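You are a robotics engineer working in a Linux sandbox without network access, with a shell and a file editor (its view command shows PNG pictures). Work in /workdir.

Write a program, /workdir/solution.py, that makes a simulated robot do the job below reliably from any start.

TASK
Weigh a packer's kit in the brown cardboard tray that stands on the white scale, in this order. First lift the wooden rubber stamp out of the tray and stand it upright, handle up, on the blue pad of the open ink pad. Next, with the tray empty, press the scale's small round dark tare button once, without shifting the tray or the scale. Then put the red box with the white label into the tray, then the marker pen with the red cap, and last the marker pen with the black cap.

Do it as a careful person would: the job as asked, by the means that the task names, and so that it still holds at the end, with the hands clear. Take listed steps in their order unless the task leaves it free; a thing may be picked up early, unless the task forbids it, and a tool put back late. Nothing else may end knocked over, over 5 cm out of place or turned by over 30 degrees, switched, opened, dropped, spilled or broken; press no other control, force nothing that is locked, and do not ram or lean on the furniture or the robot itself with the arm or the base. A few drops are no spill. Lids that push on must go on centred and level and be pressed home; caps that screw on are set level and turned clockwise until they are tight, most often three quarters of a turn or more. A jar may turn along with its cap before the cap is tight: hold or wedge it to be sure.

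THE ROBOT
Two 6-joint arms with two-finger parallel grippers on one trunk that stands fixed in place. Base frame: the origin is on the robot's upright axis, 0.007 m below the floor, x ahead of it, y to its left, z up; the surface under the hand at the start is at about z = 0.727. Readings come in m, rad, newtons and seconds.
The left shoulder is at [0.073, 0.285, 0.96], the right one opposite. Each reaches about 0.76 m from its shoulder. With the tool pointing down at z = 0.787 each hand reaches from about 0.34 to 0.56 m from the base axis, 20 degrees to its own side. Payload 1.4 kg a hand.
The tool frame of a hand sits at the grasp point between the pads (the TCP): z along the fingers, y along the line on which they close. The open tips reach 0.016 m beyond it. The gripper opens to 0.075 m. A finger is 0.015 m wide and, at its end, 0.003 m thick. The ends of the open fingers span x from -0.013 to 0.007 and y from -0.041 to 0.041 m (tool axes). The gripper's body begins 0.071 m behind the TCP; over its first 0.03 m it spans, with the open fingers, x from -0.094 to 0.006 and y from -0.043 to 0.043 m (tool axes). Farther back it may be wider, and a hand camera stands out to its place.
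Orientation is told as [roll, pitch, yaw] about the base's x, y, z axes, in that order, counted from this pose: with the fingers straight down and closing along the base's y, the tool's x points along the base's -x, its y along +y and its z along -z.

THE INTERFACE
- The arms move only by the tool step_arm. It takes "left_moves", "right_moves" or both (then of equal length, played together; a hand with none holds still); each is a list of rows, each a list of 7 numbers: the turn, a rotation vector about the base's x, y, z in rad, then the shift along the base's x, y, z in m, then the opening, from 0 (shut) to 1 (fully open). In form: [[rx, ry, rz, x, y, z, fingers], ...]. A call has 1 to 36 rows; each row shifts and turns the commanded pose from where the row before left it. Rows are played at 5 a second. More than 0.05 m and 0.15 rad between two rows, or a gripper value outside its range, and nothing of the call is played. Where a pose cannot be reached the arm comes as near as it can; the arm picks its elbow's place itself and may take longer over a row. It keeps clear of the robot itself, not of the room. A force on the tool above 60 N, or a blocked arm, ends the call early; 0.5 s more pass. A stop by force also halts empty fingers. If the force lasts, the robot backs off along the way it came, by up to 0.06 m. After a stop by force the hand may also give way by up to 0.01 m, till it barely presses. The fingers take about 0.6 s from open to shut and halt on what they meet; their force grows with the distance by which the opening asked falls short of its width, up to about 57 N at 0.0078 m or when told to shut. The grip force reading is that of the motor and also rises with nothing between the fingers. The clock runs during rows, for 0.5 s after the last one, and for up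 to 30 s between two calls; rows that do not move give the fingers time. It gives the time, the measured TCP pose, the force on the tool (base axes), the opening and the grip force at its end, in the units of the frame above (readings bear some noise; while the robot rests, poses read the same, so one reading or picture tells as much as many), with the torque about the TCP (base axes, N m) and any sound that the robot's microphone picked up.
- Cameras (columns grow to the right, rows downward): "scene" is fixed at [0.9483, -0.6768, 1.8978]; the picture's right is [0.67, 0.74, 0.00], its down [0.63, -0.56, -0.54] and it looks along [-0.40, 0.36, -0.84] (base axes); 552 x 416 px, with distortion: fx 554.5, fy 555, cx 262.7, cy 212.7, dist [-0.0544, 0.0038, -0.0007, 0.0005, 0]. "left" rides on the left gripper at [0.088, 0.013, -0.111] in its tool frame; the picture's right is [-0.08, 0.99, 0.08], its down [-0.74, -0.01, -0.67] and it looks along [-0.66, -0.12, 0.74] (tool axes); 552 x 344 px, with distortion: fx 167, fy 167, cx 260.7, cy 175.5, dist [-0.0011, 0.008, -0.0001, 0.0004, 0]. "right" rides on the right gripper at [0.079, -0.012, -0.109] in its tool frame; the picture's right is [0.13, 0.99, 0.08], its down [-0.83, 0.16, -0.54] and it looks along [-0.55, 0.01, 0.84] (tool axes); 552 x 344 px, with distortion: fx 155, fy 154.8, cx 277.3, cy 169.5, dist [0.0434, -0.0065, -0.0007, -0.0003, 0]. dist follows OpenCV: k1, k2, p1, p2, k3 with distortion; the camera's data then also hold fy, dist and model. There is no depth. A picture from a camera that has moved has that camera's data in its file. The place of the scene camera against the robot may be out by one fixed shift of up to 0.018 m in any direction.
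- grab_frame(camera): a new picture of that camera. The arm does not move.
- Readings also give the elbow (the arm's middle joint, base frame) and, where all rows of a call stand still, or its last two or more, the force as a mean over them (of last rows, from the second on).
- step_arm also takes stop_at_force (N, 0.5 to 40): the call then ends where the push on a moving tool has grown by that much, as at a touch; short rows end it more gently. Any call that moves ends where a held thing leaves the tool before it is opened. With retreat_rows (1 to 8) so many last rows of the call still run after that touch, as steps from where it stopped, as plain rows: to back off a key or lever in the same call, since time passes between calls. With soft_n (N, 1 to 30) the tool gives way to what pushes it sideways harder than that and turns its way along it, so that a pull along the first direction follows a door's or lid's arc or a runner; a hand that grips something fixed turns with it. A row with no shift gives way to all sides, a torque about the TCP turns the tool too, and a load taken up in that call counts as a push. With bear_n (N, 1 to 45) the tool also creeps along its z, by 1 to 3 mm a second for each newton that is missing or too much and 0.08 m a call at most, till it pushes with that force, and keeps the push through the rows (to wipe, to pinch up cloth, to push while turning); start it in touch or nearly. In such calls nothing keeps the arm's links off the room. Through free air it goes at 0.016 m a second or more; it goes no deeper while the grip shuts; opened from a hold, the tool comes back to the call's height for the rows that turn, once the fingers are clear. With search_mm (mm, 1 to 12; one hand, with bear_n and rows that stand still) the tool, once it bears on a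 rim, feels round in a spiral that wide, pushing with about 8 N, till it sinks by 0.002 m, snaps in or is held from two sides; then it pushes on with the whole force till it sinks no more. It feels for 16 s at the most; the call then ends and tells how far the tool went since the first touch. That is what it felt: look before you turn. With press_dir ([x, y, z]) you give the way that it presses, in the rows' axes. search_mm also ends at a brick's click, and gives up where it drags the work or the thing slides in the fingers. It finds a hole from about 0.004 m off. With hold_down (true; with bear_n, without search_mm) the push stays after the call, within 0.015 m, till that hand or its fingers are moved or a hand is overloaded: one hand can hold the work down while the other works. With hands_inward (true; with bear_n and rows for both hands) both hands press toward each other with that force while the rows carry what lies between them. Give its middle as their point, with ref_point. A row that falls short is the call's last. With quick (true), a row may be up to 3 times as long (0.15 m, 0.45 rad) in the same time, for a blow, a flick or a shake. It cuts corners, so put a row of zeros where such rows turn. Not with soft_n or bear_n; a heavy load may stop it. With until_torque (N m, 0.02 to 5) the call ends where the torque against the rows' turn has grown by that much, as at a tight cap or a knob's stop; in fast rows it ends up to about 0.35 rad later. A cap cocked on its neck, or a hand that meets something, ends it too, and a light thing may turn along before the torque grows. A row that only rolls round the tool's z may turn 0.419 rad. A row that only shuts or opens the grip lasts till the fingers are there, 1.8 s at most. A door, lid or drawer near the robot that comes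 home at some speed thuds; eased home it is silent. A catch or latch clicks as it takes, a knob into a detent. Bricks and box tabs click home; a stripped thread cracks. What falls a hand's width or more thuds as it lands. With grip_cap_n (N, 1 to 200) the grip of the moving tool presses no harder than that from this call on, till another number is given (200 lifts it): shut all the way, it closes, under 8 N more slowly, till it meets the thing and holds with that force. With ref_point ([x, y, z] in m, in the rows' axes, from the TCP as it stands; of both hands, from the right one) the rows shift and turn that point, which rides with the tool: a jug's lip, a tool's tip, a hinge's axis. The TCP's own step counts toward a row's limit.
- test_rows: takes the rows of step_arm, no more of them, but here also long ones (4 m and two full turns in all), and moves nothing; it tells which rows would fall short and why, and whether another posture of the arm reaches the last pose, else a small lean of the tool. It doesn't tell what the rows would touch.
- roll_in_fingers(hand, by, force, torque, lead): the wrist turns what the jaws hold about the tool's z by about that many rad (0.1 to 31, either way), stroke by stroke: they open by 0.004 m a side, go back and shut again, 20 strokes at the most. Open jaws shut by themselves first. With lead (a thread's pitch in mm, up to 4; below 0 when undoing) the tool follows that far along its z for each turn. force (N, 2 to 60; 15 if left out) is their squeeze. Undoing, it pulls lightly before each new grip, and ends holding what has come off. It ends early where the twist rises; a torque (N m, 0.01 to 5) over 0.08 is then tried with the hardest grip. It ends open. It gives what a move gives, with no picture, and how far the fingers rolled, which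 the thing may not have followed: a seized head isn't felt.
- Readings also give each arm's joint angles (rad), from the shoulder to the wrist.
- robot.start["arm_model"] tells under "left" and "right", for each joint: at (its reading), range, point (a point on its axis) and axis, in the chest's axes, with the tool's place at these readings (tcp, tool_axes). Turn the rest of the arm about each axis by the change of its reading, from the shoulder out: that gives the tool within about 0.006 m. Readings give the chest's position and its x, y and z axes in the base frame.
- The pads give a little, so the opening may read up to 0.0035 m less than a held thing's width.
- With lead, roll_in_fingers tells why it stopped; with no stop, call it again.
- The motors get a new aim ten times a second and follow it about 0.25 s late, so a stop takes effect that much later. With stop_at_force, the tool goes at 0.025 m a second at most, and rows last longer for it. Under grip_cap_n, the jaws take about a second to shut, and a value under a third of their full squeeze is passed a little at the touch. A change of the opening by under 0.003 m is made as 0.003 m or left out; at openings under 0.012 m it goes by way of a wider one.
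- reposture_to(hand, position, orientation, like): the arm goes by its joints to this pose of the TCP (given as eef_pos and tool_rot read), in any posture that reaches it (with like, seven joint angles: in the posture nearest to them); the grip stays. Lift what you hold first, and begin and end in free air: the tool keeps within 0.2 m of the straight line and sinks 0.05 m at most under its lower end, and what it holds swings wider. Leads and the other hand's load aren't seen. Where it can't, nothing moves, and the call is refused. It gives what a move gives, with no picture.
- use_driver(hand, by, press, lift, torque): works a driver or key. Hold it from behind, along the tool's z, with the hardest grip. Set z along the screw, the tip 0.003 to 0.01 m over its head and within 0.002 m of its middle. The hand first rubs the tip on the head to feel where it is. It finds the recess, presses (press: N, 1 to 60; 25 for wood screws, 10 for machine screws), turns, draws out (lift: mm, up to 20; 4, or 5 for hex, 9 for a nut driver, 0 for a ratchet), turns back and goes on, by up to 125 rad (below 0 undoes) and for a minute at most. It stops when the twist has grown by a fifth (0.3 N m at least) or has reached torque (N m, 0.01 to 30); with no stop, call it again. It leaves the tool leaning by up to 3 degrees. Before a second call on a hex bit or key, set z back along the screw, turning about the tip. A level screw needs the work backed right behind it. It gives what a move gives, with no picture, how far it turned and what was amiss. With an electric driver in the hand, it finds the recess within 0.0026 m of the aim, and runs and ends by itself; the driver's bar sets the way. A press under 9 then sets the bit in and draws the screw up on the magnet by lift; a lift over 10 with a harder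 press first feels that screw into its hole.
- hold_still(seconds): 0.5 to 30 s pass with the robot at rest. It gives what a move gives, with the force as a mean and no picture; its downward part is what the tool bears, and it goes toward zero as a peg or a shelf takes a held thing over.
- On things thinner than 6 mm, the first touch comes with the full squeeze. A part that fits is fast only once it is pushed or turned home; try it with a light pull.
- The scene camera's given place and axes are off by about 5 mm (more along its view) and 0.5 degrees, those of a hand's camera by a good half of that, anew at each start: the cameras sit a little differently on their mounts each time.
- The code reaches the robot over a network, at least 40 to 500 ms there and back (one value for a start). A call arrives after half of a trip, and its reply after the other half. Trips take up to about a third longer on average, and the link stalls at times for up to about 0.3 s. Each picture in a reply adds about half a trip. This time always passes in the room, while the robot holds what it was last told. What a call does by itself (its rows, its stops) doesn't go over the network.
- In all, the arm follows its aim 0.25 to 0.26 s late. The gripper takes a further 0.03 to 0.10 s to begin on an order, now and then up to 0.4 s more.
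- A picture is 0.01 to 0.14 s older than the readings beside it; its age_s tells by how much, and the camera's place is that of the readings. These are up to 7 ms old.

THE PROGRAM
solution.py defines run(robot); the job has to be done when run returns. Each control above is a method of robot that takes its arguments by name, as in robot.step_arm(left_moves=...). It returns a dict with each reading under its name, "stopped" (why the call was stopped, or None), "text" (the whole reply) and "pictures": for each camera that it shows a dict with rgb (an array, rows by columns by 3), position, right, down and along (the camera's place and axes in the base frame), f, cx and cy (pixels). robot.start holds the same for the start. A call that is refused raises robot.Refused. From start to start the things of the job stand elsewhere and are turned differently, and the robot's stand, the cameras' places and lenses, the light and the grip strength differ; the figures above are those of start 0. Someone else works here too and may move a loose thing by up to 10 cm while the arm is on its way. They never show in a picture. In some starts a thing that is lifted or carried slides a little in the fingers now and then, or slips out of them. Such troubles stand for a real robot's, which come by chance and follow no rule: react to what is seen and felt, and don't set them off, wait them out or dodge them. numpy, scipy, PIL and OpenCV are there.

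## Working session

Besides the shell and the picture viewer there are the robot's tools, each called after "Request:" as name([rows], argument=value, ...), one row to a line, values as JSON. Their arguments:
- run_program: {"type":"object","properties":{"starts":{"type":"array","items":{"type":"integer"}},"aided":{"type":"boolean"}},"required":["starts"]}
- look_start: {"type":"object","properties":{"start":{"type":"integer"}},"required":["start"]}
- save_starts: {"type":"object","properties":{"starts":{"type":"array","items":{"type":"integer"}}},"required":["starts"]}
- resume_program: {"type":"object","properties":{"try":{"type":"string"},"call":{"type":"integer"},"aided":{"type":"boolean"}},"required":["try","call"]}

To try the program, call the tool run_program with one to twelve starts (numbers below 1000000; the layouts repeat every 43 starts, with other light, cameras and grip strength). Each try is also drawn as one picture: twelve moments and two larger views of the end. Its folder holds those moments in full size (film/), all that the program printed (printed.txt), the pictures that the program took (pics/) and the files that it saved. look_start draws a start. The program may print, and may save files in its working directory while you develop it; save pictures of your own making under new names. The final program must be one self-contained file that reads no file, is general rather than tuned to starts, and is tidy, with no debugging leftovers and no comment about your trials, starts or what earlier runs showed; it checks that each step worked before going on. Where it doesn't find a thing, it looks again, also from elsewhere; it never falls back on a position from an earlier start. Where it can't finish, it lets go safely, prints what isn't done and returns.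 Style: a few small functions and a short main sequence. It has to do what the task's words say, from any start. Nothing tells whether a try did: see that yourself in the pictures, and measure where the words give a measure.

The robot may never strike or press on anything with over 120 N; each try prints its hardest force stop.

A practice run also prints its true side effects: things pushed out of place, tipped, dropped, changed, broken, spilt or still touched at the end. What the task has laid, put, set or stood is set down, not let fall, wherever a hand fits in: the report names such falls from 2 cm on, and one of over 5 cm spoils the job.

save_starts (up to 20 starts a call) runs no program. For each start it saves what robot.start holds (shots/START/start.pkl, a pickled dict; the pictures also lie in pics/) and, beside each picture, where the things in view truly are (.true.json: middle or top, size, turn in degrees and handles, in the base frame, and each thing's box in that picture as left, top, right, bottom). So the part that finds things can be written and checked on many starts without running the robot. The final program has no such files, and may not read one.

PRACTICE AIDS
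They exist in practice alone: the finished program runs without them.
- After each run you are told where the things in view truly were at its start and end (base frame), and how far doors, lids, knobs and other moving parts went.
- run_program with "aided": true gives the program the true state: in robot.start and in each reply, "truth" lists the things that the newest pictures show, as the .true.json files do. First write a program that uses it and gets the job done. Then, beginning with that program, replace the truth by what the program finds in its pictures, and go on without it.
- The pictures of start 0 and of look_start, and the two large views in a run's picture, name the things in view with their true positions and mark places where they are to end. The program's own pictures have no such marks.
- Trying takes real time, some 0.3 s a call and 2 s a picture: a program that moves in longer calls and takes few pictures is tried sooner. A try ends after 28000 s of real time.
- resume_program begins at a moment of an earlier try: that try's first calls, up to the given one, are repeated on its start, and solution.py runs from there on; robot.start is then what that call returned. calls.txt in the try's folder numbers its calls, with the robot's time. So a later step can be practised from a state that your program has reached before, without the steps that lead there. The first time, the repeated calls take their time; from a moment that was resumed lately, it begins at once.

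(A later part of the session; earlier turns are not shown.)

```bash
cd /workdir; ls; ls src dev runs | head -120; wc -l src/*.py
```

```text
dev
pics
runs
shots
solution.py
src
start0
view
dev:
D.pkl
build.sh
calib.py
calib2.py
calib3.py
calib4.py
calib5.py
calib6.py
calls.py
e1.py
e2.py
e3.py
e4.py
e5.py
ed.py
exphead.py
exphead2.py
fr.py
fr2.py
lib0.py
lib1.py
mkexp.sh
mont.py
p1.py
replay.py
summ.py
summ2.py
tail.py
tile.py

runs:
004_start0
005_start19
006_start1
006_start16
006_start7
007_start16
008_start0
009_start0
009_start1
009_start7
010_start0
010_start1
010_start2
010_start3
010_start4
010_start5
010_start6
010_start8

src:
a_geometry.py
b_shapes.py
c_view.py
d_find.py
e_kin.py
f_hand.py
g_bench.py
h_plan.py
i_job.py
   58 src/a_geometry.py
   72 src/b_shapes.py
  128 src/c_view.py
   83 src/d_find.py
   45 src/e_kin.py
   97 src/f_hand.py
  118 src/g_bench.py
  156 src/h_plan.py
  181 src/i_job.py
  938 total
```

```bash
cd /workdir; cat src/a_geometry.py src/b_shapes.py src/c_view.py src/d_find.py
```

```text
"""Weigh a packer's kit: stamp onto the ink pad, tare, then box and pens into the tray."""
from functools import lru_cache
from itertools import product

import cv2
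import numpy as np
from scipy.ndimage import gaussian_filter1d
from scipy.spatial import ConvexHull
from scipy.spatial.transform import Rotation

# ---------------------------------------------------------------- poses (4 x 4, metres)

UP = np.array([0.0, 0.0, 1.0])
FINGERS_DOWN = np.diag([-1.0, 1.0, -1.0, 1.0])


def pose_of(position=(0, 0, 0), axes=np.eye(3)):
    pose = np.eye(4)
    pose[:3, :3], pose[:3, 3] = axes, position
    return pose


def shift(x=0.0, y=0.0, z=0.0):
    return pose_of((x, y, z))


def turn(axes, degrees):
    return pose_of(axes=Rotation.from_euler(axes, degrees, degrees=True).as_matrix())


def inverse(pose):
    return np.linalg.inv(pose)


def carried(pose, points):
    return np.asarray(points) @ pose[:3, :3].T + pose[:3, 3]


def unit(vectors):
    return vectors / (np.linalg.norm(vectors, axis=-1, keepdims=True) + 1e-12)


def twist_between(start, end):
    """Rotation vector and shift, in base axes, that lead from one pose to the other."""
    spin = Rotation.from_matrix(end[:3, :3] @ start[:3, :3].T).as_rotvec()
    return np.concatenate([spin, end[:3, 3] - start[:3, 3]])


def twisted(poses, twist):
    moved = np.array(poses)
    moved[..., :3, :3] = Rotation.from_rotvec(twist[:3]).as_matrix() @ moved[..., :3, :3]
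    moved[..., :3, 3] += twist[3:]
    return moved


def heading(direction):
    return np.degrees(np.arctan2(direction[1], direction[0]))


# ---------------------------------------------------------------- what the things look like

# Colours as multiples of the table's red, green and blue.
COLOURS = {"table": (1.0, 1.0, 1.0), "white": (1.35, 1.38, 1.26), "dark": (0.35, 0.35, 0.35),
           "red": (1.1, 0.42, 0.45), "blue": (0.33, 0.5, 0.87), "brown": (0.65, 0.5, 0.32),
           "wood": (0.9, 0.7, 0.42), "shaded wood": (0.45, 0.32, 0.19)}
COLOUR_NAMES = list(COLOURS)
PALETTE = np.array(list(COLOURS.values()))


class Part:
    """A convex piece of one colour, given by its corner points in millimetres."""

    def __init__(self, colour, points, trust=1.0):
        hull = ConvexHull(np.asarray(points, float) / 1000)
        self.colour, self.trust = COLOUR_NAMES.index(colour), trust
        self.points = hull.points[hull.vertices]
        self.planes = np.unique(hull.equations.round(7), axis=0)
        self.facets = hull.points[hull.simplices]


def block(xs, ys, zs):
    return list(product(xs, ys, zs))


def lathe(profile, x=0, y=0, sides=16):
    """Points of an upright round body from its (height, radius) pairs."""
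    angles = np.arange(sides) * 2 * np.pi / sides
    return np.array([(x + r * np.cos(a), y + r * np.sin(a), z) for z, r in profile for a in angles])


def pen_parts(colour):
    pieces = [(colour, [(-67.5, 8), (-60, 8)], 0.7), ("white", [(-60, 8.5), (18, 8.5)], 0.5),
              (colour, [(18, 9.4), (64, 9.6), (67.3, 6.7)], 1.0)]
    return [Part(c, lathe(profile)[:, [2, 0, 1]], trust) for c, profile, trust in pieces]


def finger_parts(side):
    """One finger in tool axes, with its gripping face at y = 0."""
    sections = [(12.8, -4.5, -0.6, 2.0), (-13.3, -27, 0.1, 6.4), (-50, -59, 2.5, 21.5), (-68, -90, 2, 26)]
    rings = [block((back, 8), (side * inner, side * outer), (z,)) for z, back, inner, outer in sections]
    return [Part("dark", a + b, trust) for a, b, trust in zip(rings, rings[1:], (1, 1, 0))]


SHAPES = {
    "scale": [Part("white", np.vstack([lathe([(-6, 20), (0, 20)], x, y, 24)
                                       for x in (-65, 65) for y in (-64, 116)]), 0.4),
              Part("dark", lathe([(0, 9), (1.5, 9)], -56, 112))],
    "tray": [Part("brown", block(xs, ys, zs)) for xs, ys, zs in [
        ((-75, 75), (-65, 65), (0, 3)),
        ((-75, -72), (-65, 65), (0, 50)), ((72, 75), (-65, 65), (0, 50)),
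        ((-75, 75), (-65, -62), (0, 50)), ((-75, 75), (62, 65), (0, 50))]],
    "stamp": [Part("shaded wood", block((-29, 29), (-13, 13), (-39, -36)), 0),
              Part("shaded wood", block((-30.5, 30.5), (-14.5, 14.5), (-36, -23.1)), 0.15),
              Part("wood", block((-30.5, 30.5), (-14.5, 14.5), (-23.2, -23)), 0.5),
              Part("shaded wood", lathe([(-23, 7.5), (10, 9)]), 0.1),
              Part("wood", lathe([(23 + 16.3 * np.sin(a), 16.3 * np.cos(a)) for a in np.linspace(-1.1, 1.4, 7)]), 0.3)],
    "ink pad": [Part("dark", block((-55, 55), (-36, 36), (-14, -0.2)), 0.3),
                Part("dark", block((-55, 55), (36, 108.5), (-14, -7)), 0.3),
                Part("blue", block((-50.3, 50.3), (-31.4, 31.4), (-1, 0)))],
    "box": [Part("red", block((-35, 35), (-60, 60), (-17.5, 16.9))),
            Part("white", block((-35, 35), (-60, 14.7), (16.8, 17)))],
    "red pen": pen_parts("red"),
    "black pen": pen_parts("dark"),
    "finger +": finger_parts(1),
    "finger -": finger_parts(-1),
    "palm": [Part("dark", block((-94, 8), (-50, 50), (-150, -60)), 0)],
    "trunk": [Part("dark", block((-100, 160), (-440, 440), (-400, -75)), 0)],
    "table": [Part("table", block((-2000, 2000), (-2000, 2000), (-500, 0)), 0)],
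}


# ---------------------------------------------------------------- seeing


def first_hits(eye, directions, things):
    """Distance and colour of the nearest of the things along each ray."""
    depth, colour = np.full(len(directions), np.inf), np.zeros(len(directions), int)
    for name, pose in things.items():
        origin, local = carried(inverse(pose), eye), directions @ pose[:3, :3]
        for part in SHAPES[name]:
            middle = part.points.mean(0)
            radius = np.linalg.norm(part.points - middle, axis=1).max()
            near = np.flatnonzero(local @ (middle - origin) >=
                                  np.sqrt(max(np.sum((middle - origin) ** 2) - radius ** 2, 0)))
            slope = local[near] @ part.planes[:, :3].T + 1e-12
            reach = -(part.planes[:, :3] @ origin + part.planes[:, 3]) / slope
            enter = np.where(slope < 0, reach, 0).max(1)
            hit = (enter < np.where(slope > 0, reach, np.inf).min(1)) & (enter < depth[near])
            depth[near[hit]], colour[near[hit]] = enter[hit], part.colour
    return depth, colour


class View:
    """A picture with its lens; its pose is the camera's, and is improved by fitting."""

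    def __init__(self, picture):
        axes = np.column_stack([picture["right"], picture["down"], picture["along"]])
        self.pose = pose_of(picture["position"], Rotation.from_matrix(axes).as_matrix())
        self.focal = np.array([picture["f"], picture.get("fy", picture["f"])])
        self.centre = np.array([picture["cx"], picture["cy"]])
        self.dist = picture.get("dist", np.zeros(5))
        self.image = np.asarray(picture["rgb"], np.float32)

    @property
    def eye(self):
        return self.pose[:3, 3]

    def project(self, points):
        local = carried(inverse(self.pose), points)
        x, y = np.moveaxis(local[..., :2] / np.maximum(local[..., 2:], 1e-4), -1, 0)
        k1, k2, p1, p2, k3 = self.dist
        r2 = np.minimum(x * x + y * y, 5.0)
        scale = 1 + r2 * (k1 + r2 * (k2 + r2 * k3)) + np.clip(2 * (p1 * y + p2 * x), -0.1, 0.1)
        return np.stack([x * scale + p2 * r2, y * scale + p1 * r2], -1) * self.focal + self.centre

    def shows(self, pixels):
        return ((pixels > 2) & (pixels < np.array(self.image.shape[1::-1]) - 3)).all(-1)

    def colours(self, pixels):
        return cv2.remap(self.image, pixels.astype(np.float32), None, cv2.INTER_LINEAR,
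                         borderMode=cv2.BORDER_REPLICATE)

    def balance(self, middle, things):
        """Scale the colours so that the bare table round a point reads (1, 1, 1)."""
        points = level_grid(middle, 0.3, 0.01).reshape(-1, 3)
        pixels = self.project(points)
        bare = self.shows(pixels) & np.isinf(first_hits(self.eye, unit(points - self.eye), things)[0])
        samples = self.colours(pixels[None, bare])[0] if bare.sum() > 50 else self.image.reshape(-1, 3)
        light = samples.sum(1)
        self.image = self.image / np.median(samples[light >= 0.55 * np.percentile(light, 80)], axis=0)


def level_grid(middle, reach, cell):
    steps = np.arange(-round(reach / cell), round(reach / cell) + 1) * cell
    x, y = np.meshgrid(steps, steps)
    return middle + np.dstack([x, y, 0 * x])


def part_outline(view, corners):
    """Points spread along a convex part's silhouette, with the outward direction at each."""
    local = carried(inverse(view.pose), corners)
    flat = (local[:, :2] / np.maximum(local[:, 2:], 0.005) * view.focal).astype(np.float32)
    ring = cv2.convexHull(flat, returnPoints=False)[:, 0]
    ring = np.append(ring, ring[0])
    travelled = np.append(0, np.cumsum(np.linalg.norm(np.diff(flat[ring], axis=0), axis=1).clip(0, 300)))
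    marks = np.arange(1, travelled[-1], 2.5)
    edge = np.searchsorted(travelled, marks) - 1
    start, along = corners[ring[edge]], np.diff(corners[ring], axis=0)[edge]
    points = start + along * ((marks - travelled[edge]) / np.diff(travelled)[edge])[:, None]
    outward = unit(np.cross(along, points - view.eye))
    return points, outward * np.sign(np.sum(outward * (points - corners.mean(0)), 1))[:, None]


def visible_edges(view, name, things):
    """A thing's unhidden colour borders: points, outward directions, inner and outer colours, trust."""
    outlines = [part_outline(view, carried(things[name], part.points)) for part in SHAPES[name]]
    points, outward = (np.vstack(column) for column in zip(*outlines))
    trust = np.repeat([part.trust for part in SHAPES[name]], [len(p) for p, _ in outlines])
    distance = np.linalg.norm(points - view.eye, axis=1)
    pixel = outward * distance[:, None] / view.focal[0]
    probes = np.vstack([points + step * pixel for step in (-2, -0.3, 0.3, 2)])
    depth, colour = (a.reshape(4, -1) for a in first_hits(view.eye, unit(probes - view.eye), things))
    keep = ((colour[0] == colour[1]) & (colour[1] != colour[2]) & (colour[2] == colour[3])
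            & (depth[2] > distance - 0.004) & (trust > 0) & view.shows(view.project(points)))
    return points[keep], outward[keep], PALETTE[colour[1, keep]], PALETTE[colour[2, keep]], trust[keep]


def hue(colours):
    """How much redder than green, and how much greener than blue, balanced colours are."""
    return -np.diff(np.log(colours + 0.02), axis=-1)


def edge_misses(view, name, things, reach):
    """How many pixels outward each border is really seen, and pixels per metre of its motion."""
    points, outward, inner, outer, trust = visible_edges(view, name, things)
    if not len(points):
        return points, outward, trust, trust
    pixels = view.project(points)
    along = unit(view.project(points + 1e-4 * unit(np.cross(outward, points - view.eye))) - pixels)
    moved = (view.project(points + 1e-4 * outward) - pixels) / 1e-4
    across = moved - along * np.sum(moved * along, 1, keepdims=True)
    steps = np.arange(-reach - 3, reach + 3.1, 0.5)
    profile = view.colours(pixels[:, None] + steps[:, None] * unit(across)[:, None])
    contrast = inner - outer
    key = contrast - 0.85 * contrast.mean(1, keepdims=True)  # shade changes brightness, not hue
    level = np.einsum("nsc,nc->ns", profile, key / np.sum(key * contrast, 1, keepdims=True))
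    fall = -gaussian_filter1d(level, 1.5, order=1, mode="nearest")
    wrong_hue = sum(np.sum((np.roll(hue(profile), side, 1) - hue(colour)[:, None]) ** 2, -1)
                    for side, colour in ((4, inner), (-4, outer)))
    likely = np.minimum(1.5 * np.exp(-wrong_hue / 0.15), 1)
    rows = np.arange(len(points))
    best = np.argmax((np.tanh(fall / 0.2) * likely * np.exp(-0.5 * (steps / reach) ** 2))[:, 4:-4], 1) + 4
    for _ in range(2):
        best += np.argmax([fall[rows, best + k] for k in (-1, 0, 1)], 0) - 1
    before, peak, after = (fall[rows, best + k] for k in (-1, 0, 1))
    miss = steps[best] + np.clip(0.25 * (after - before) / (2 * peak - before - after + 1e-9), -0.5, 0.5)
    weight = trust * likely[rows, best] * np.clip(peak / 0.06 - 0.2, 0, 1) * (peak >= np.maximum(before, after))
    return points, outward * np.linalg.norm(across, axis=1, keepdims=True), miss, weight

def fit(view, things, groups, reaches):
    """Move groups of things until their borders match the picture.

    Each group is (names, frame, spread): how far, in degrees and millimetres along the frame's
    axes, it may plausibly have moved. Returns the moved things and each group's motion.
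    """
    stiffness = np.concatenate([np.multiply(spread, [np.pi / 180] * 3 + [1e-3] * 3) for *_, spread in groups]) ** -2
    twists, moved = np.zeros(len(stiffness)), dict(things)
    members = [name for name in things if any(name in names for names, *_ in groups)]
    for reach in reaches:
        rows = []
        for name in members:
            points, gain, miss, weight = edge_misses(view, name, moved, reach)
            slopes = [np.hstack([np.cross(points - frame[:3, 3], gain) @ frame[:3, :3], gain @ frame[:3, :3]])
                      * (name in names) for names, frame, _ in groups]
            rows.append((np.hstack(slopes), miss, weight))
        slope, miss, weight = (np.concatenate(column) for column in zip(*rows))
        step = np.zeros(len(twists))
        for _ in range(5):
            weighted = slope.T * weight / (1 + (4 * (miss - slope @ step) / reach) ** 2)
            step = np.linalg.solve(weighted @ slope + np.diag(stiffness), weighted @ miss - stiffness * twists)
        twists += step
        motions = [frame @ twisted(np.eye(4), twist) @ inverse(frame)
                   for (_, frame, _), twist in zip(groups, twists.reshape(-1, 6))]
        moved = dict(things)
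        for (names, *_), motion in zip(groups, motions):
            moved.update({name: motion @ moved[name] for name in names})
    return moved, motions


def agreement(view, name, things):
    """The share of a thing's expected borders that the picture bears out; low if it is mostly hidden."""
    shown, whole = (visible_edges(view, name, present)[-1].sum() for present in (things, {name: things[name]}))
    _, _, miss, weight = edge_misses(view, name, things, 3)
    return np.sum(weight * (abs(miss) < 1.3)) / (max(shown, 0.45 * whole) + 3)


def ramp(value, zero, one):
    return np.clip((value - zero) / (one - zero), 0, 1)


def likeness(colours):
    """For each named colour, a map from 0 to 1 of how much the balanced pixels look like it."""
    (warm, yellow), light = np.moveaxis(hue(colours), -1, 0), np.log(colours.mean(-1) + 0.02)
    neutral = ramp(np.maximum(abs(warm), abs(yellow - 0.05)), 0.3, 0.15)
    brown = ramp(warm, 0.08, 0.16) * ramp(warm, 0.65, 0.5) * ramp(yellow, 0.15, 0.27)
    brown_light = cv2.GaussianBlur(light * brown, None, 6) / (cv2.GaussianBlur(brown, None, 6) + 1e-3)
    return {"white": neutral * ramp(light + 2 * yellow, -0.1, 0.4), "dark": neutral * ramp(light, -0.25, -0.65),
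            "red": ramp(warm, 0.35, 0.6) * ramp(yellow, 0.5, 0.3), "brown": brown,
            "blue": ramp(yellow, -0.15, -0.3) * ramp(warm, 0, -0.15),
            "wood": brown * ramp(light - brown_light, -0.1, 0.2), "shaded wood": brown * ramp(light - brown_light, 0.2, -0.1)}


def search(view, name, start, others, reach, turns, cell=0.0025):
    """Slide and turn a thing level about a starting pose; gives the best match's score and pose."""
    middle = start[:3, 3]
    corners = carried(start, np.vstack([part.points for part in SHAPES[name]])) - view.eye
    shadow = corners * ((middle - view.eye)[2] / np.minimum(corners[:, 2:], -0.01)) + view.eye
    size = min(np.linalg.norm(shadow - middle, axis=1).max() + 0.02, 0.2)
    ground, patch = level_grid(middle, reach + size, cell), level_grid(middle, size, cell)
    pixels, rays = view.project(ground), (ground - view.eye).reshape(-1, 3)
    unhidden = first_hits(view.eye, unit(rays), others)[0] > np.linalg.norm(rays, axis=1) - 0.004
    seen = view.shows(pixels) & unhidden.reshape(ground.shape[:2])
    evidence = {colour: np.float32((like - 0.4) * seen) for colour, like in likeness(view.colours(pixels)).items()}
    rays, best = unit(patch - view.eye).reshape(-1, 3), (-1.0, start)
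    for angle in turns:
        pose = twisted(start, np.array([0, 0, np.radians(angle), 0, 0, 0]))
        drawing = first_hits(view.eye, rays, {name: pose})[1].reshape(patch.shape[:2])
        scores, weights = [], []
        for colour in np.unique(drawing[drawing > 0]):
            inside = np.float32(drawing == colour)
            rim = cv2.dilate(inside, np.ones((7, 7))) - inside
            kernel = inside / inside.sum() - rim / max(rim.sum(), 1)
            scores.append(cv2.matchTemplate(evidence[COLOUR_NAMES[colour]], kernel, cv2.TM_CCORR))
            weights.append(inside.sum() ** 0.25)
        if scores:
            score = np.average(scores, axis=0, weights=weights)
            _, top, _, cells = cv2.minMaxLoc(score)
            if top > best[0]:
                best = top, shift(*(np.array(cells) - (len(score) - 1) / 2) * cell) @ pose
    return best
```

```bash
cd /workdir; cat src/e_kin.py src/f_hand.py src/g_bench.py
```

```text
# ---------------------------------------------------------------- the arm's geometry


class Linkage:
    """One arm: a swivel, three pitch joints in an upright plane, a side joint and a roll."""

    def __init__(self, model, chest):
        points, at = np.array(model["point"]) + chest, model["at"]
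        tool = pose_of(np.array(model["tcp"]) + chest, np.array(model["tool_axes"]).T)
        self.origin = np.append(points[0, :2], points[1, 2])
        self.shoulder = np.linalg.norm(points[1] - self.origin)
        wrist = points[6] + tool[:3, 2] * ((points[5] - points[6]) @ tool[:3, 2])
        self.wrist = carried(inverse(tool), wrist)
        links = np.diff([points[1], points[3], points[4], wrist], axis=0)
        self.lengths = np.linalg.norm(links, axis=1)
        self.crook = at[3] - np.arccos(unit(links[0]) @ unit(links[1]))
        self.limits = np.delete(model["range"], 2, axis=0)  # the third joint is rigid

    def posture(self, tools):
        """For each tool pose: its four attitude angles, the room (rad) to the joints' ends, and the joints."""
        across, fingers = tools[..., :3, 1], tools[..., :3, 2]
        wrist = tools[..., :3, 3] + tools[..., :3, :3] @ self.wrist - self.origin
        outward = unit(wrist * [1, 1, 0])
        normal = np.cross(UP, outward)
        swivel = np.arctan2(outward[..., 1], outward[..., 0])
        pitch = np.arctan2(np.sum(fingers * outward, -1), -fingers[..., 2])
        side = np.arcsin(np.sum(fingers * normal, -1).clip(-1, 1))
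        roll = np.arctan2(-np.sum(tools[..., :3, 0] * normal, -1), np.sum(across * normal, -1))
        upper, fore, last = self.lengths
        far = np.sum(wrist * outward, -1) - self.shoulder - last * np.sin(pitch)
        high = wrist[..., 2] + last * np.cos(pitch)
        stretch = (far ** 2 + high ** 2 - upper ** 2 - fore ** 2) / (2 * upper * fore)
        bend = np.arccos(stretch.clip(-1, 1))
        lean = np.arctan2(far, high) - np.arctan2(fore * np.sin(bend), upper + fore * np.cos(bend))
        elbow = bend + self.crook
        joints = np.stack([swivel, lean, elbow, np.pi - pitch - lean - elbow, np.pi / 2 + side, roll], -1)
        room = np.minimum(joints - self.limits[:, 0], self.limits[:, 1] - joints).min(-1)
        room = np.min([room, 1.5 * (0.995 - stretch), 1.9 - abs(swivel), 1.3 - abs(side), 3 * (far - 0.1)], axis=0)
        return np.stack([swivel, pitch, side, roll], -1), room, joints


def attitude(swivel, pitch, side, roll):
    return turn("ZYX", (swivel, -pitch, side)) @ turn("z", roll) @ FINGERS_DOWN



# ---------------------------------------------------------------- moving a hand

FULL_GAP = 0.075
WIDTH = {"stamp": 0.032, "box": 0.035, "red pen": 0.018, "black pen": 0.018}  # where it is thinnest to hold
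PLAY = np.radians([0.17, 0.65, 0.25, 0.12, 0.2, 0.17])  # how far each joint trails its command
TOUCH = 7.0  # newtons upward that the joints' friction does not explain


class Trouble(Exception):
    """A step did not go as it should."""


class Hand:
    """One hand. Its true pose is the motors' reading plus an error that its camera measures."""

    def __init__(self, robot, side):
        self.robot, self.side = robot, side
        self.arm = Linkage(robot.start["arm_model"][side], robot.start["chest position"])
        self.error, self.wound, self.opening = np.zeros(6), np.zeros(6), 1.0
        self.load = {}  # what it holds, with its pose in tool axes
        self.read(robot.start)
        self.mount = self.given_mount = inverse(self.motors) @ View(robot.start["pictures"][side]).pose

    def read(self, reply):
        position, angles, self.gap, self.force = (
            reply[f"{self.side}_{key}"] for key in ("eef_pos", "tool_rot", "finger_gap", "force"))
        self.motors = shift(*position) @ turn("xyz", np.degrees(angles)) @ FINGERS_DOWN

    @property
    def pose(self):
        return twisted(self.motors, self.error)

    def posture(self, tools):
        return self.arm.posture(twisted(tools, -self.error))

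    def path(self, start, end):
        """Poses along a straight line, turning the way that keeps the wrist within its range."""
        ends = np.array([start, end])
        ends = np.hstack([ends[:, :3, 3], np.degrees(self.arm.posture(ends)[0])])
        span = abs(ends[1] - ends[0])
        count = int(max(np.linalg.norm(span[:3]) / 0.02, span[3:].sum() / 7)) + 2
        return [shift(*point[:3]) @ attitude(*point[3:]) for point in np.linspace(*ends, count)]

    def parts(self):
        """All that rides with the hand, in base axes."""
        local = {"finger +": shift(y=self.gap / 2), "finger -": shift(y=-self.gap / 2), "palm": np.eye(4), **self.load}
        return {name: self.pose @ pose for name, pose in local.items()}

    def take_up_play(self, motors, twist):
        """Lengthen a step by what friction swallows in the joints that it reverses."""
        joints = self.arm.posture(np.array([motors, *(twisted(motors, 1e-4 * nudge) for nudge in np.eye(6))]))[2]
        gearing = (joints[1:] - joints[0]).T / 1e-4
        change = gearing @ twist
        extra = np.clip(np.sign(change) * PLAY - self.wound, -2 * abs(change), 2 * abs(change))
        self.wound = np.clip(self.wound + change + extra, -PLAY, PLAY)
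        return twist + np.linalg.pinv(gearing, 1e-3) @ extra

    def play(self, twists, **options):
        """Play small steps and come to rest; gives what the microphone heard."""
        rows, motors = [], self.motors
        for twist in np.array([*twists, np.zeros(6)]):
            rows.append([*self.take_up_play(motors, twist).tolist(), self.opening])
            motors = twisted(motors, twist)
        for first in range(0, len(rows), 36):
            reply = self.robot.step_arm(**{f"{self.side}_moves": rows[first:first + 36]}, **options)
            self.read(reply)
            if reply["stopped"] or self.lost_load():
                raise Trouble(reply["stopped"] or "the load has slipped out of the fingers")
            if any("out of reach" in key for key in reply):
                break
        return str(reply.get("heard", ""))

    def lost_load(self):
        return any(self.gap < WIDTH[name] - 0.01 for name in self.load)

    def follow(self, poses):
        self.play([twist_between(a, b) for a, b in zip([self.pose, *poses], poses)])

    def step(self, twist):
        count = int(max(np.linalg.norm(twist[:3]) / 0.07, np.linalg.norm(twist[3:]) / 0.01)) + 1
        return self.play([np.divide(twist, count)] * count)

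    def creep(self, goal, tolerance=0.0015, leeway=0.0015):
        """Close in on a pose, within a tolerance sideways and a leeway in height; end at a touch below."""
        for _ in range(9):
            miss = twist_between(self.pose, goal)
            arrived = np.linalg.norm(miss[:5] * (0.06, 0.06, 0.06, 1, 1)) < tolerance and abs(miss[5]) < leeway
            if arrived or miss[5] < 0 and self.force[2] > TOUCH:
                break
            miss[5] = max(miss[5], min(0.6 * miss[5], -4 * leeway))
            self.step(miss)

    def set_fingers(self, gap, sink=0.0, **options):
        self.opening = min(gap / FULL_GAP, 1.0)
        self.play([(0, 0, 0, 0, 0, -sink / 4)] * 4, **options)


# ---------------------------------------------------------------- keeping track of the things

# How far a fit may move things: degrees about x, y, z and millimetres along them.
CAMERA = (3, 3, 4, 12, 12, 12)
LENS = (0.17, 0.17, 0.17, 2.5, 2.5, 2.5)
STILL = (0.01, 0.01, 2, 3, 3, 0.01)
SLID = (0.01, 0.01, 10, 20, 20, 0.01)
LOOSE = (10, 10, 10, 20, 20, 15)
GRIPPED = (3, 15, 3, 10, 1.5, 10)

# The poses in which a thing can rest on a level surface, the usual one first.
RESTS = {"tray": [shift(z=0.018)], "scale": [shift(z=0.018)], "ink pad": [shift(z=0.014)],
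         "box": [shift(z=0.0175), shift(z=0.0175) @ turn("y", 180),
                 shift(z=0.035) @ turn("y", 90), shift(z=0.035) @ turn("y", -90)],
         "red pen": [shift(z=0.009)], "black pen": [shift(z=0.009)],
         "stamp": [shift(z=0.039), shift(z=0.015) @ turn("x", 88)]}
TRAY_FLOOR = 0.004
SEEN = 0.5  # share of a thing's borders that must show for it to count as seen


def level_frame(pose):
    return shift(*pose[:3, 3])


def without(things, name):
    return {other: pose for other, pose in things.items() if other != name}


def locate(view, name, start, others, reach):
    rough = search(view, name, start, others, reach, range(0, 360, 15), 0.004)[1]
    return search(view, name, rough, others, 0.02, range(0, 360, 10))[1]


class Bench:
    """The robot's hands and what it believes about the things in front of it."""

    def __init__(self, robot):
        self.robot = robot
        self.hands = [Hand(robot, side) for side in ("left", "right")]
        self.active = self.hands[0]
        self.table = 0.72  # only fixes the scale of the first picture; the hands measure their height over it
        self.things, self.handled = {}, set()

    def obstacles(self, hand, name=None):
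        return {**without(self.things, name), "table": shift(z=self.table - 0.005),
                "trunk": shift(*(self.robot.start["chest position"] + hand.error[3:]))}

    def view(self, hand=None):
        camera = hand.side if hand else "scene"
        view = View(self.robot.grab_frame(camera=camera)["pictures"][camera])
        if hand:
            hand.motors = view.pose @ inverse(hand.given_mount)
            view.pose = hand.pose @ hand.mount
        middle = view.eye + view.pose[:3, 2] * (self.table - view.eye[2]) / min(view.pose[2, 2], -0.7)
        if self.things:
            middle[:2] = np.mean([pose[:2, 3] for pose in self.things.values()], 0)
        view.balance(np.array([*middle[:2], self.table]), {**self.things, **(hand.parts() if hand else {})})
        return view, middle

    def survey(self):
        """Find all things afresh with the scene camera; gives the names of those in doubt."""
        self.things = things = {}
        view, middle = self.view()
        for name in ("tray", "ink pad", "box", "red pen", "black pen"):
            things[name] = locate(view, name, shift(0.45, middle[1], self.table) @ RESTS[name][0], things, 0.6)
            things = fit(view, things, [([name], level_frame(things[name]), SLID)], (4, 3, 2))[0]
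        tray = things["tray"]
        things = max((fit(view, {**things, "scale": tray @ turn("z", yaw)}, [(["scale"], tray, SLID)], (4, 3, 2))[0]
                      for yaw in (0, 180)), key=lambda guess: agreement(view, "scale", guess))
        along_view = pose_of(tray[:3, 3], Rotation.align_vectors([unit(tray[:3, 3] - view.eye)], [UP])[0].as_matrix())
        groups = [([name], level_frame(pose), SLID) for name, pose in things.items()]
        things, motions = fit(view, things, groups + [(list(things), along_view, (0.01,) * 5 + (50,))], (3, 2, 2))
        self.table += motions[-1][2, 3]
        self.known_top = ConvexHull([pose[:2, 3] for pose in things.values()]).equations
        self.things = {**things, "stamp": things["tray"] @ shift(z=TRAY_FLOOR) @ RESTS["stamp"][0]}
        return [name for name in things if agreement(view, name, self.things) < 0.5]

    def match(self, view, hand, name, guess, offset):
        """Fit the camera, and each thing a little, to a picture, beginning from a guess."""
        things = {other: offset @ pose for other, pose in {**self.things, name: guess}.items()}
        leaning = name in self.handled and clearance(carried(guess, skin(name)), without(self.things, name)) < 0.005
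        groups = [([other], level_frame(pose), STILL if other != name else LOOSE if leaning and hand else SLID)
                  for other, pose in things.items()]
        groups += [([held], hand.pose, GRIPPED) for held in hand.load] if hand else []
        groups += [(list(things), level_frame(hand.pose if hand else things["tray"]), CAMERA if hand else (0.5, 0.5, 4, 12, 12, 12))]
        moved, motions = fit(view, {**things, **(hand.parts() if hand else {})}, groups,
                             (16, 10, 6, 4, 3, 2, 2) if hand else (8, 5, 3, 2, 2))
        return {other: agreement(view, other, moved) for other in moved}, moved, motions[-1] @ offset

    def look(self, hand, name, reach=0.13):
        """Update the things from a new picture (no hand: the scene's); True if it shows the named one."""
        view, was = self.view(hand)[0], self.things[name]
        others = {**without(self.things, name), **(hand.parts() if hand else {})}
        starts = [was]
        if name in self.handled:
            starts = [shift(*was[:2, 3], level) @ rest for rest in RESTS[name]
                      for level in (self.table, self.things["tray"][2, 3] + TRAY_FLOOR)]
        results = [self.match(view, hand, name, was, np.eye(4))]
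        if results[0][0][name] < 0.85:
            found = [locate(view, name, start, others, reach) for start in starts]
            results += [self.match(view, hand, name, pose, np.eye(4)) for pose in found]
            results += [self.match(view, hand, name, was, shift(*(found[0] - was)[:2, 3]))]
        scores, moved, motion = max(results, key=lambda result: sum(result[0].values()) + 2 * result[0][name])
        self.things.update({other: inverse(motion) @ moved[other] for other in self.things if scores[other] > SEEN})
        if hand:
            hand.load.update({held: inverse(hand.pose) @ moved[held] for held in hand.load if scores[held] > SEEN})
            camera = inverse(motion) @ view.pose if max(scores[other] for other in self.things) > SEEN else view.pose
            if hand.gap > 0.073:
                lens = fit(view, moved, [(list(hand.parts()), view.pose, LENS)], (8, 5, 3, 2, 2))[1][0]
                hand.mount = inverse(lens @ hand.pose) @ view.pose
            hand.error = twist_between(hand.motors, camera @ inverse(hand.mount))
        return scores[name] > SEEN

    def see(self, hand, name):
        if not self.look(hand, name):
            raise Trouble(f"the {hand.side} hand's camera does not show the {name}")
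```

```bash
cd /workdir; cat src/h_plan.py src/i_job.py
```

```text
# ---------------------------------------------------------------- choosing grips, places and ways

HOVER = 0.06


@lru_cache
def skin(name):
    """Points spread over a thing's edges and faces."""
    facets = np.vstack([part.facets for part in SHAPES[name]])
    points = np.linspace(facets, np.roll(facets, 1, 1), 30).reshape(-1, 3)
    return points[np.unique((points / 0.006).round(), axis=0, return_index=True)[1]]


def hand_skin(gap):
    """Points on the fingers, the gripper's body and the hand camera, in tool axes."""
    points = block(range(-125, 15, 15), range(-66, 67, 22), (-56,))
    points += [(x, y, z) for x, z in ((60, -110), (80, -98), (104, -86), (108, -125)) for y in range(-40, 41, 20)]
    for behind in np.r_[-16:30:3, 30:63:8]:
        back, thick = (np.interp(behind, (-16, 13, 50, 62), sizes) for sizes in ((-7, -28, -60, -95), (3.5, 8, 23, 27)))
        points += block(np.linspace(back, 8, 4), (500 * gap + thick, -500 * gap - thick), (-behind,))
    return np.array(points) / 1000


def clearance(points, things):
    """The least distance from the points to the things, up to 5 cm; below zero where they overlap."""
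    least = 0.05
    for name, pose in things.items():
        local = carried(inverse(pose), points)
        for part in SHAPES[name]:
            near = local[np.maximum(part.points.min(0) - local, local - part.points.max(0)).max(1) < least]
            least = (near @ part.planes[:, :3].T + part.planes[:, 3]).max(1).min(initial=least)
    return least


def grips(name):
    """The ways to hold a thing, each as (cost, tool pose in the thing's axes)."""
    if name == "stamp":
        return [(abs(pitch) / 30, shift(z=0.0235) @ turn("ZY", (yaw, pitch)) @ FINGERS_DOWN @ shift(0.004, 0, 0.004))
                for yaw, pitch in product(range(0, 360, 15), range(-70, 71, 10))]
    if name == "box":
        return [(abs(pitch) / 15, turn("YZ", (face, yaw)) @ shift(z=height - 0.013) @ on_tips(pitch))
                for face, height in ((0, 0.0175), (180, 0.0175), (90, 0.03), (-90, 0.03))
                for yaw, pitch in product((90, -90), range(-25, 36, 5))]
    depths = {side: min((8 - 11 * abs(np.sin(np.radians(side)))) / np.cos(np.radians(side)), 7) / 1000
              for side in (0, 12, -12, 24, -24, 34, -34, 42, -42)}  # the table stops the lower finger
    return [(abs(pitch) / 20 + (side / 14) ** 2 + abs(along) / 0.02,
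             shift(x=along) @ turn("ZX", (yaw, side)) @ shift(z=-depths[side]) @ on_tips(pitch))
            for along, yaw, side, pitch in product((0, -0.02, 0.02, -0.045, 0.045), (0, 180), depths, range(-20, 41, 10))]


def on_tips(pitch):
    """The hand pitched toward its camera side, with the lowest corner of its tips at height zero."""
    return turn("y", -pitch) @ FINGERS_DOWN @ shift(-0.007 * np.sign(pitch), 0, -0.016)


def strain(hand, tools):
    """How awkward each tool pose is; infinite where it, or the way up from it, is out of reach."""
    angles, room, _ = hand.posture(np.stack([tools, shift(z=HOVER) @ tools]))
    room = room.min(0)
    return np.where(room > 0.03, 0.3 / (abs(room) + 0.05), np.inf) + angles[0] ** 2 @ (0.5, 0.5, 1, 0.1)


def options(hand, costs, tools, points, obstacles):
    """The tool poses that are in reach and leave the points clear, as (cost, index), cheapest first."""
    costs = np.add(costs, strain(hand, tools))
    for index in np.argsort(costs)[:np.isfinite(costs).sum()]:
        if clearance(carried(tools[index], points), obstacles) > 0.0009:
            yield costs[index], index


OPEN_GAP = {"stamp": FULL_GAP, "box": FULL_GAP, "red pen": 0.042, "black pen": 0.042}
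RELEASE_GAP = {"stamp": 0.055, "box": FULL_GAP, "red pen": 0.023, "black pen": 0.023}


def best_release(bench, hand, name, hold, places):
    """The cost and the tool pose of the best way to set a held thing on one of the places."""
    tools = np.array([pose for _, pose in places]) @ hold
    turning = np.linalg.norm(tools[:, :3, :3] - hand.pose[:3, :3], axis=(1, 2)) * bool(hand.load)
    cost, index = next(options(hand, [cost for cost, _ in places] + turning, tools, hand_skin(RELEASE_GAP[name]),
                               bench.obstacles(hand, name)), (np.inf, 0))
    return cost, tools[index]


def best_grip(bench, name, places):
    """The hand and hold that best serve to pick a thing up for one of the places, if there are any."""
    costs, holds = (np.array(column) for column in zip(*grips(name)))
    least, best = np.inf, None
    for hand in bench.hands:
        for cost, index in options(hand, costs, bench.things[name] @ holds, hand_skin(max(RELEASE_GAP[name], 0.028)),
                                   bench.obstacles(hand, name)):
            if cost > least:
                break
            cost += best_release(bench, hand, name, holds[index], places)[0]
            if cost < least:
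                least, best = cost, (hand, holds[index])
    return best


def route(bench, hand, goal):
    """The lowest way up, across and down to a pose that stays in reach and clear of all things."""
    points = np.vstack([hand_skin(hand.gap), *(carried(hold, skin(name)) for name, hold in hand.load.items())])
    obstacles = bench.obstacles(hand)
    trunk = {"trunk": shift(x=-0.012) @ obstacles.pop("trunk")}
    for rise, drop in sorted(product(np.arange(0, 0.21, 0.025), repeat=2), key=sum):
        first, last = shift(z=rise) @ hand.pose, shift(z=drop) @ goal
        across = hand.path(first, last)
        if hand.posture(across[1:])[1].min() > 0 and all(
                clearance(carried(pose, points), obstacles) > 0.009 + 0.012 * (0 < index < len(across) - 1)
                and clearance(carried(pose, points), trunk) > 0 for index, pose in enumerate(across)):
            return [*hand.path(hand.pose, first), *across, *hand.path(last, goal)]
    raise Trouble(f"there is no clear way for the {hand.side} hand")


def places_on_pad(bench, name):
    """The stamp upright on the blue pad, about lengthwise."""
    return [(abs(askew) / 15, bench.things["ink pad"] @ turn("z", yaw + askew) @ RESTS[name][0])
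            for yaw, askew in product((0, 180), range(-20, 21, 5))]


def places_by_wall(bench, name):
    """The box lengthwise in the tray, a finger's thickness from one wall."""
    return [(abs(tilt) / 3 + (15 - aside) / 3,
             bench.things["tray"] @ shift(0, side * aside / 1000, TRAY_FLOOR + abs(tilt) * 0.0006)
             @ RESTS[name][0] @ turn("XZ", (tilt, yaw)))
            for side, yaw, aside, tilt in product((1, -1), (90, -90), (15, 12, 9), (0, -5, 5, -10, 10))]


def places_beside_box(bench, name):
    """A pen lengthwise in the lane between the box and the tray's wall, the lower the better."""
    floor = bench.things["tray"] @ shift(z=TRAY_FLOOR) @ RESTS[name][0]
    box = carried(inverse(floor) @ bench.things["box"], skin("box"))[:, 1]
    lane = (box.max() + 0.0615 if box.mean() < 0 else box.min() - 0.0615) / 2
    places = [((height / 12) ** 2 + abs(aside) / 5 + abs(tilt) / 6,
               floor @ shift(0, lane + aside / 1000, height / 1000) @ turn("y", tilt))
              for height, aside, tilt in product(range(6, 40, 3), (0, -3, 3), (0, -8, 8, -16, 16))]
    return [(cost + abs(roll) / 10, pose @ turn("ZX", (yaw, roll))) for cost, pose in places
            if clearance(carried(pose, skin(name)), without(bench.things, name)) > 0
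            for yaw, roll in product((0, 180), (0, -12, 12, -24, 24))]


def places_on_table(bench, name):
    """Free spots among the things, from where a thing can be taken again with a better grip."""
    now = {**bench.things, **bench.active.parts()}[name]
    spots = level_grid(np.array([*now[:2, 3], bench.table]), 0.4, 0.04).reshape(-1, 3)
    spots = spots[(spots[:, :2] @ bench.known_top[:, :2].T + bench.known_top[:, 2]).max(1) < 0.01]
    others, places = without(bench.things, name), []
    for spot, yaw, (unusual, rest) in product(spots, range(0, 360, 30), enumerate(RESTS[name])):
        stand = shift(*spot) @ turn("z", yaw)
        tools = np.array([stand @ turn("z", flip) @ on_tips(0) for flip in (0, 90, 180, 270)])
        cost = min(np.sort(strain(hand, tools))[1] + 5 * np.linalg.norm(bench.things["tray"][:3, 3] - hand.arm.origin)
                   for hand in bench.hands)
        if np.isfinite(cost) and clearance(carried(stand @ rest, skin(name)), others) > 0.03:
            places.append((cost + 8 * bool(unusual) + 5 * np.linalg.norm(spot - now[:3, 3]), stand @ rest))
    return places


# ---------------------------------------------------------------- the steps of the job

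SQUEEZE = {"stamp": 25, "box": 15, "red pen": 20, "black pen": 20}
TRIES = 7


def park(bench, hand):
    rest = shift(0.29, 0.46 if hand.side == "left" else -0.46, bench.table + 0.25) @ FINGERS_DOWN
    if np.linalg.norm((rest - hand.pose)[:3, 3]) > 0.05:
        hand.follow(route(bench, hand, rest))


def travel(bench, hand, goal):
    for other in bench.hands:
        if other is not hand:
            park(bench, other)
    bench.active = hand
    hand.follow(route(bench, hand, goal))
    hand.creep(goal, 0.01, 0.015)


def hover_over(bench, name, places):
    """Bring the best hand over a thing, choosing again if the thing turns out to lie elsewhere."""
    for _ in range(4):
        planned = bench.things[name]
        hand, hold = best_grip(bench, name, places(bench, name)) or best_grip(bench, name, places_on_table(bench, name)) or (None, None)
        if hand is None:
            raise Trouble(f"no hand can take the {name}")
        hand.opening = 1.0
        travel(bench, hand, shift(z=HOVER + 0.02) @ planned @ hold)
        bench.see(hand, name)
        change = abs(twist_between(planned, bench.things[name]))
        if change[:3].max() < 0.2 and change[3:].max() < 0.02 and np.isfinite(strain(hand, bench.things[name] @ hold)):
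            return hand, hold
    raise Trouble(f"the {name} does not stay in place")


def straddle(hand, grasp):
    """The box barely fits: lower one finger beside it, lean on it, then bring the other one down."""
    tip = shift(0, FULL_GAP / 2, 0.016)
    tilted = grasp @ tip @ turn("x", 11) @ inverse(tip)
    outward = grasp[:3, 1]
    hand.creep(shift(*(0.006 * outward + 0.025 * UP)) @ tilted, 0.003, 0.005)
    hand.creep(shift(*(0.006 * outward + 0.005 * UP)) @ tilted, 0.003, 0.002)
    hand.creep(shift(*(-0.005 * outward + 0.005 * UP)) @ tilted, 0.002, 0.002)
    return shift(*(-0.007 * outward)) @ grasp


def pick(bench, name, places):
    hand, hold = hover_over(bench, name, places)
    hand.opening = OPEN_GAP[name] / FULL_GAP
    hand.creep(shift(z=0.035) @ bench.things[name] @ hold, 0.004, 0.005)
    bench.see(hand, name)
    grasp = bench.things[name] @ hold
    if np.linalg.norm((grasp - hand.pose)[:2, 3]) > 0.012:
        raise Trouble(f"the {name} has moved")
    sink = max(bench.table + 0.001 - carried(grasp, hand_skin(hand.gap))[:, 2].min(), 0)
    hand.creep(straddle(hand, grasp) if name == "box" else shift(z=sink) @ grasp, 0.002)
    bench.handled.add(name)
    hand.set_fingers(0, sink, grip_cap_n=SQUEEZE[name])
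    if abs(hand.gap + 0.002 - np.ptp(skin(name) @ hold[:3, 1])) > 0.005 and abs(hand.gap + 0.002 - WIDTH[name]) > 0.005:
        raise Trouble(f"the fingers missed the {name}")
    hand.load = {name: inverse(hand.pose) @ bench.things.pop(name)}
    hand.load[name][1, 3] = 0
    hand.step((0, 0, 0, 0, 0, 0.03))
    return hand


def let_go(bench, hand, gap):
    bench.things.update({name: hand.pose @ hold for name, hold in hand.load.items()})
    hand.load = {}
    hand.set_fingers(gap)
    start = hand.pose
    for height in (0.012, 0.03, HOVER):
        hand.creep(shift(z=height) @ start, 0.008, 0.008)


def put(bench, hand, name, places, support):
    def release_pose():
        cost, tool = best_release(bench, hand, name, inverse(hand.load[name]), places(bench, name))
        if np.isinf(cost):
            raise Trouble(f"the {name} cannot be set down as it is held")
        return tool

    travel(bench, hand, shift(z=HOVER + 0.01) @ release_pose())
    for height in (0.054, 0.034, 0.015):
        bench.see(hand, support)
        goal = release_pose()
        if np.linalg.norm((goal - hand.pose)[:2, 3]) > 0.025:
            travel(bench, hand, shift(z=HOVER + 0.01) @ goal)
        hand.creep(shift(z=height) @ goal, 0.002, 0.004)
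    bench.see(hand, support)
    hand.creep(shift(z=-0.002) @ release_pose(), 0.002)
    let_go(bench, hand, RELEASE_GAP[name])


def free_hand(bench):
    """Set down on the table whatever the working hand still holds, and lift the hand clear."""
    hand = bench.active
    if hand.load and not hand.lost_load():
        (name, hold), = hand.load.items()
        goal = best_release(bench, hand, name, inverse(hold), places_on_table(bench, name))[1]
        travel(bench, hand, shift(z=0.03) @ goal)
        bench.look(hand, "tray")
        hand.creep(shift(z=-0.002) @ goal @ hold @ inverse(hand.load[name]), 0.003)
    let_go(bench, hand, hand.gap + 0.015)


def find(bench, name):
    """Look for a thing from the working hand, then from the scene camera, then from straight above."""
    if bench.look(bench.active, name):
        return
    for hand in bench.hands:
        park(bench, hand)
    if not bench.look(None, name, 0.5):
        raise Trouble(f"the {name} is not to be seen")


def has_arrived(bench, name, support):
    local = inverse(bench.things[support]) @ bench.things[name]
    extent = abs(carried(local, skin(name))).max(0)
    if support == "ink pad":
        return local[2, 2] > 0.98 and (extent < (0.05, 0.031, 0.088)).all()
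    return (extent[:2] < (0.076, 0.066)).all() and local[2, 3] < 0.052


def bring(bench, name, places, support):
    """Take a thing to its place and see that it is there, trying again after a miss or a slip."""
    for attempt in range(TRIES):
        try:
            put(bench, pick(bench, name, places), name, places, support)
        except Trouble as trouble:
            print(f"{name}: {trouble}")
            free_hand(bench)
        find(bench, name)
        if has_arrived(bench, name, support):
            return
    raise Trouble(f"the {name} is not on the {support}")


def press_tare(bench):
    """Press the button with shut fingers, a little deeper each time, until it clicks."""
    costs, tips = zip(*[(abs(pitch) / 15 + abs(side) / 8, shift(-0.056, 0.112, 0.002) @ turn("ZX", (yaw, side)) @ on_tips(pitch))
                        for yaw, side, pitch in product(range(0, 360, 15), (0, -10, 10, -20, 20), (0, 15, 30))])
    spread = np.vstack([hand_skin(0.016) + (x, 0, 0) for x in (-0.008, 0.008)])
    choices = [(*next(options(hand, costs, shift(z=0.01) @ bench.things["scale"] @ tips, spread,
                              bench.obstacles(hand)), (np.inf, 0)), hand) for hand in bench.hands]
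    cost, index, hand = min(choices, key=lambda choice: choice[0])
    if np.isinf(cost):
        raise Trouble("no hand reaches the tare button")
    hand.opening = 1.0
    travel(bench, hand, shift(z=HOVER + 0.02) @ bench.things["scale"] @ tips[index])
    bench.see(hand, "scale")
    hand.set_fingers(0, grip_cap_n=10)
    hand.creep(shift(z=0.025) @ bench.things["scale"] @ tips[index], 0.003, 0.005)
    bench.see(hand, "scale")
    hand.creep(shift(z=0.005) @ bench.things["scale"] @ tips[index])
    clicked = False
    for _ in range(16):
        clicked = "click" in hand.step((0, 0, 0, 0, 0, -0.002))
        if clicked or hand.force[2] > 2 * TOUCH:
            break
    hand.creep(shift(z=HOVER) @ hand.pose, 0.01, 0.01)
    if not clicked:
        raise Trouble("the tare button did not click")


def run(robot):
    bench = Bench(robot)
    bench.survey()
    for hand in bench.hands:
        bench.look(hand, "tray")
    bring(bench, "stamp", places_on_pad, "ink pad")
    press_tare(bench)
    bring(bench, "box", places_by_wall, "tray")
    bring(bench, "red pen", places_beside_box, "tray")
    bring(bench, "black pen", places_beside_box, "tray")
    for hand in bench.hands:
        park(bench, hand)
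```

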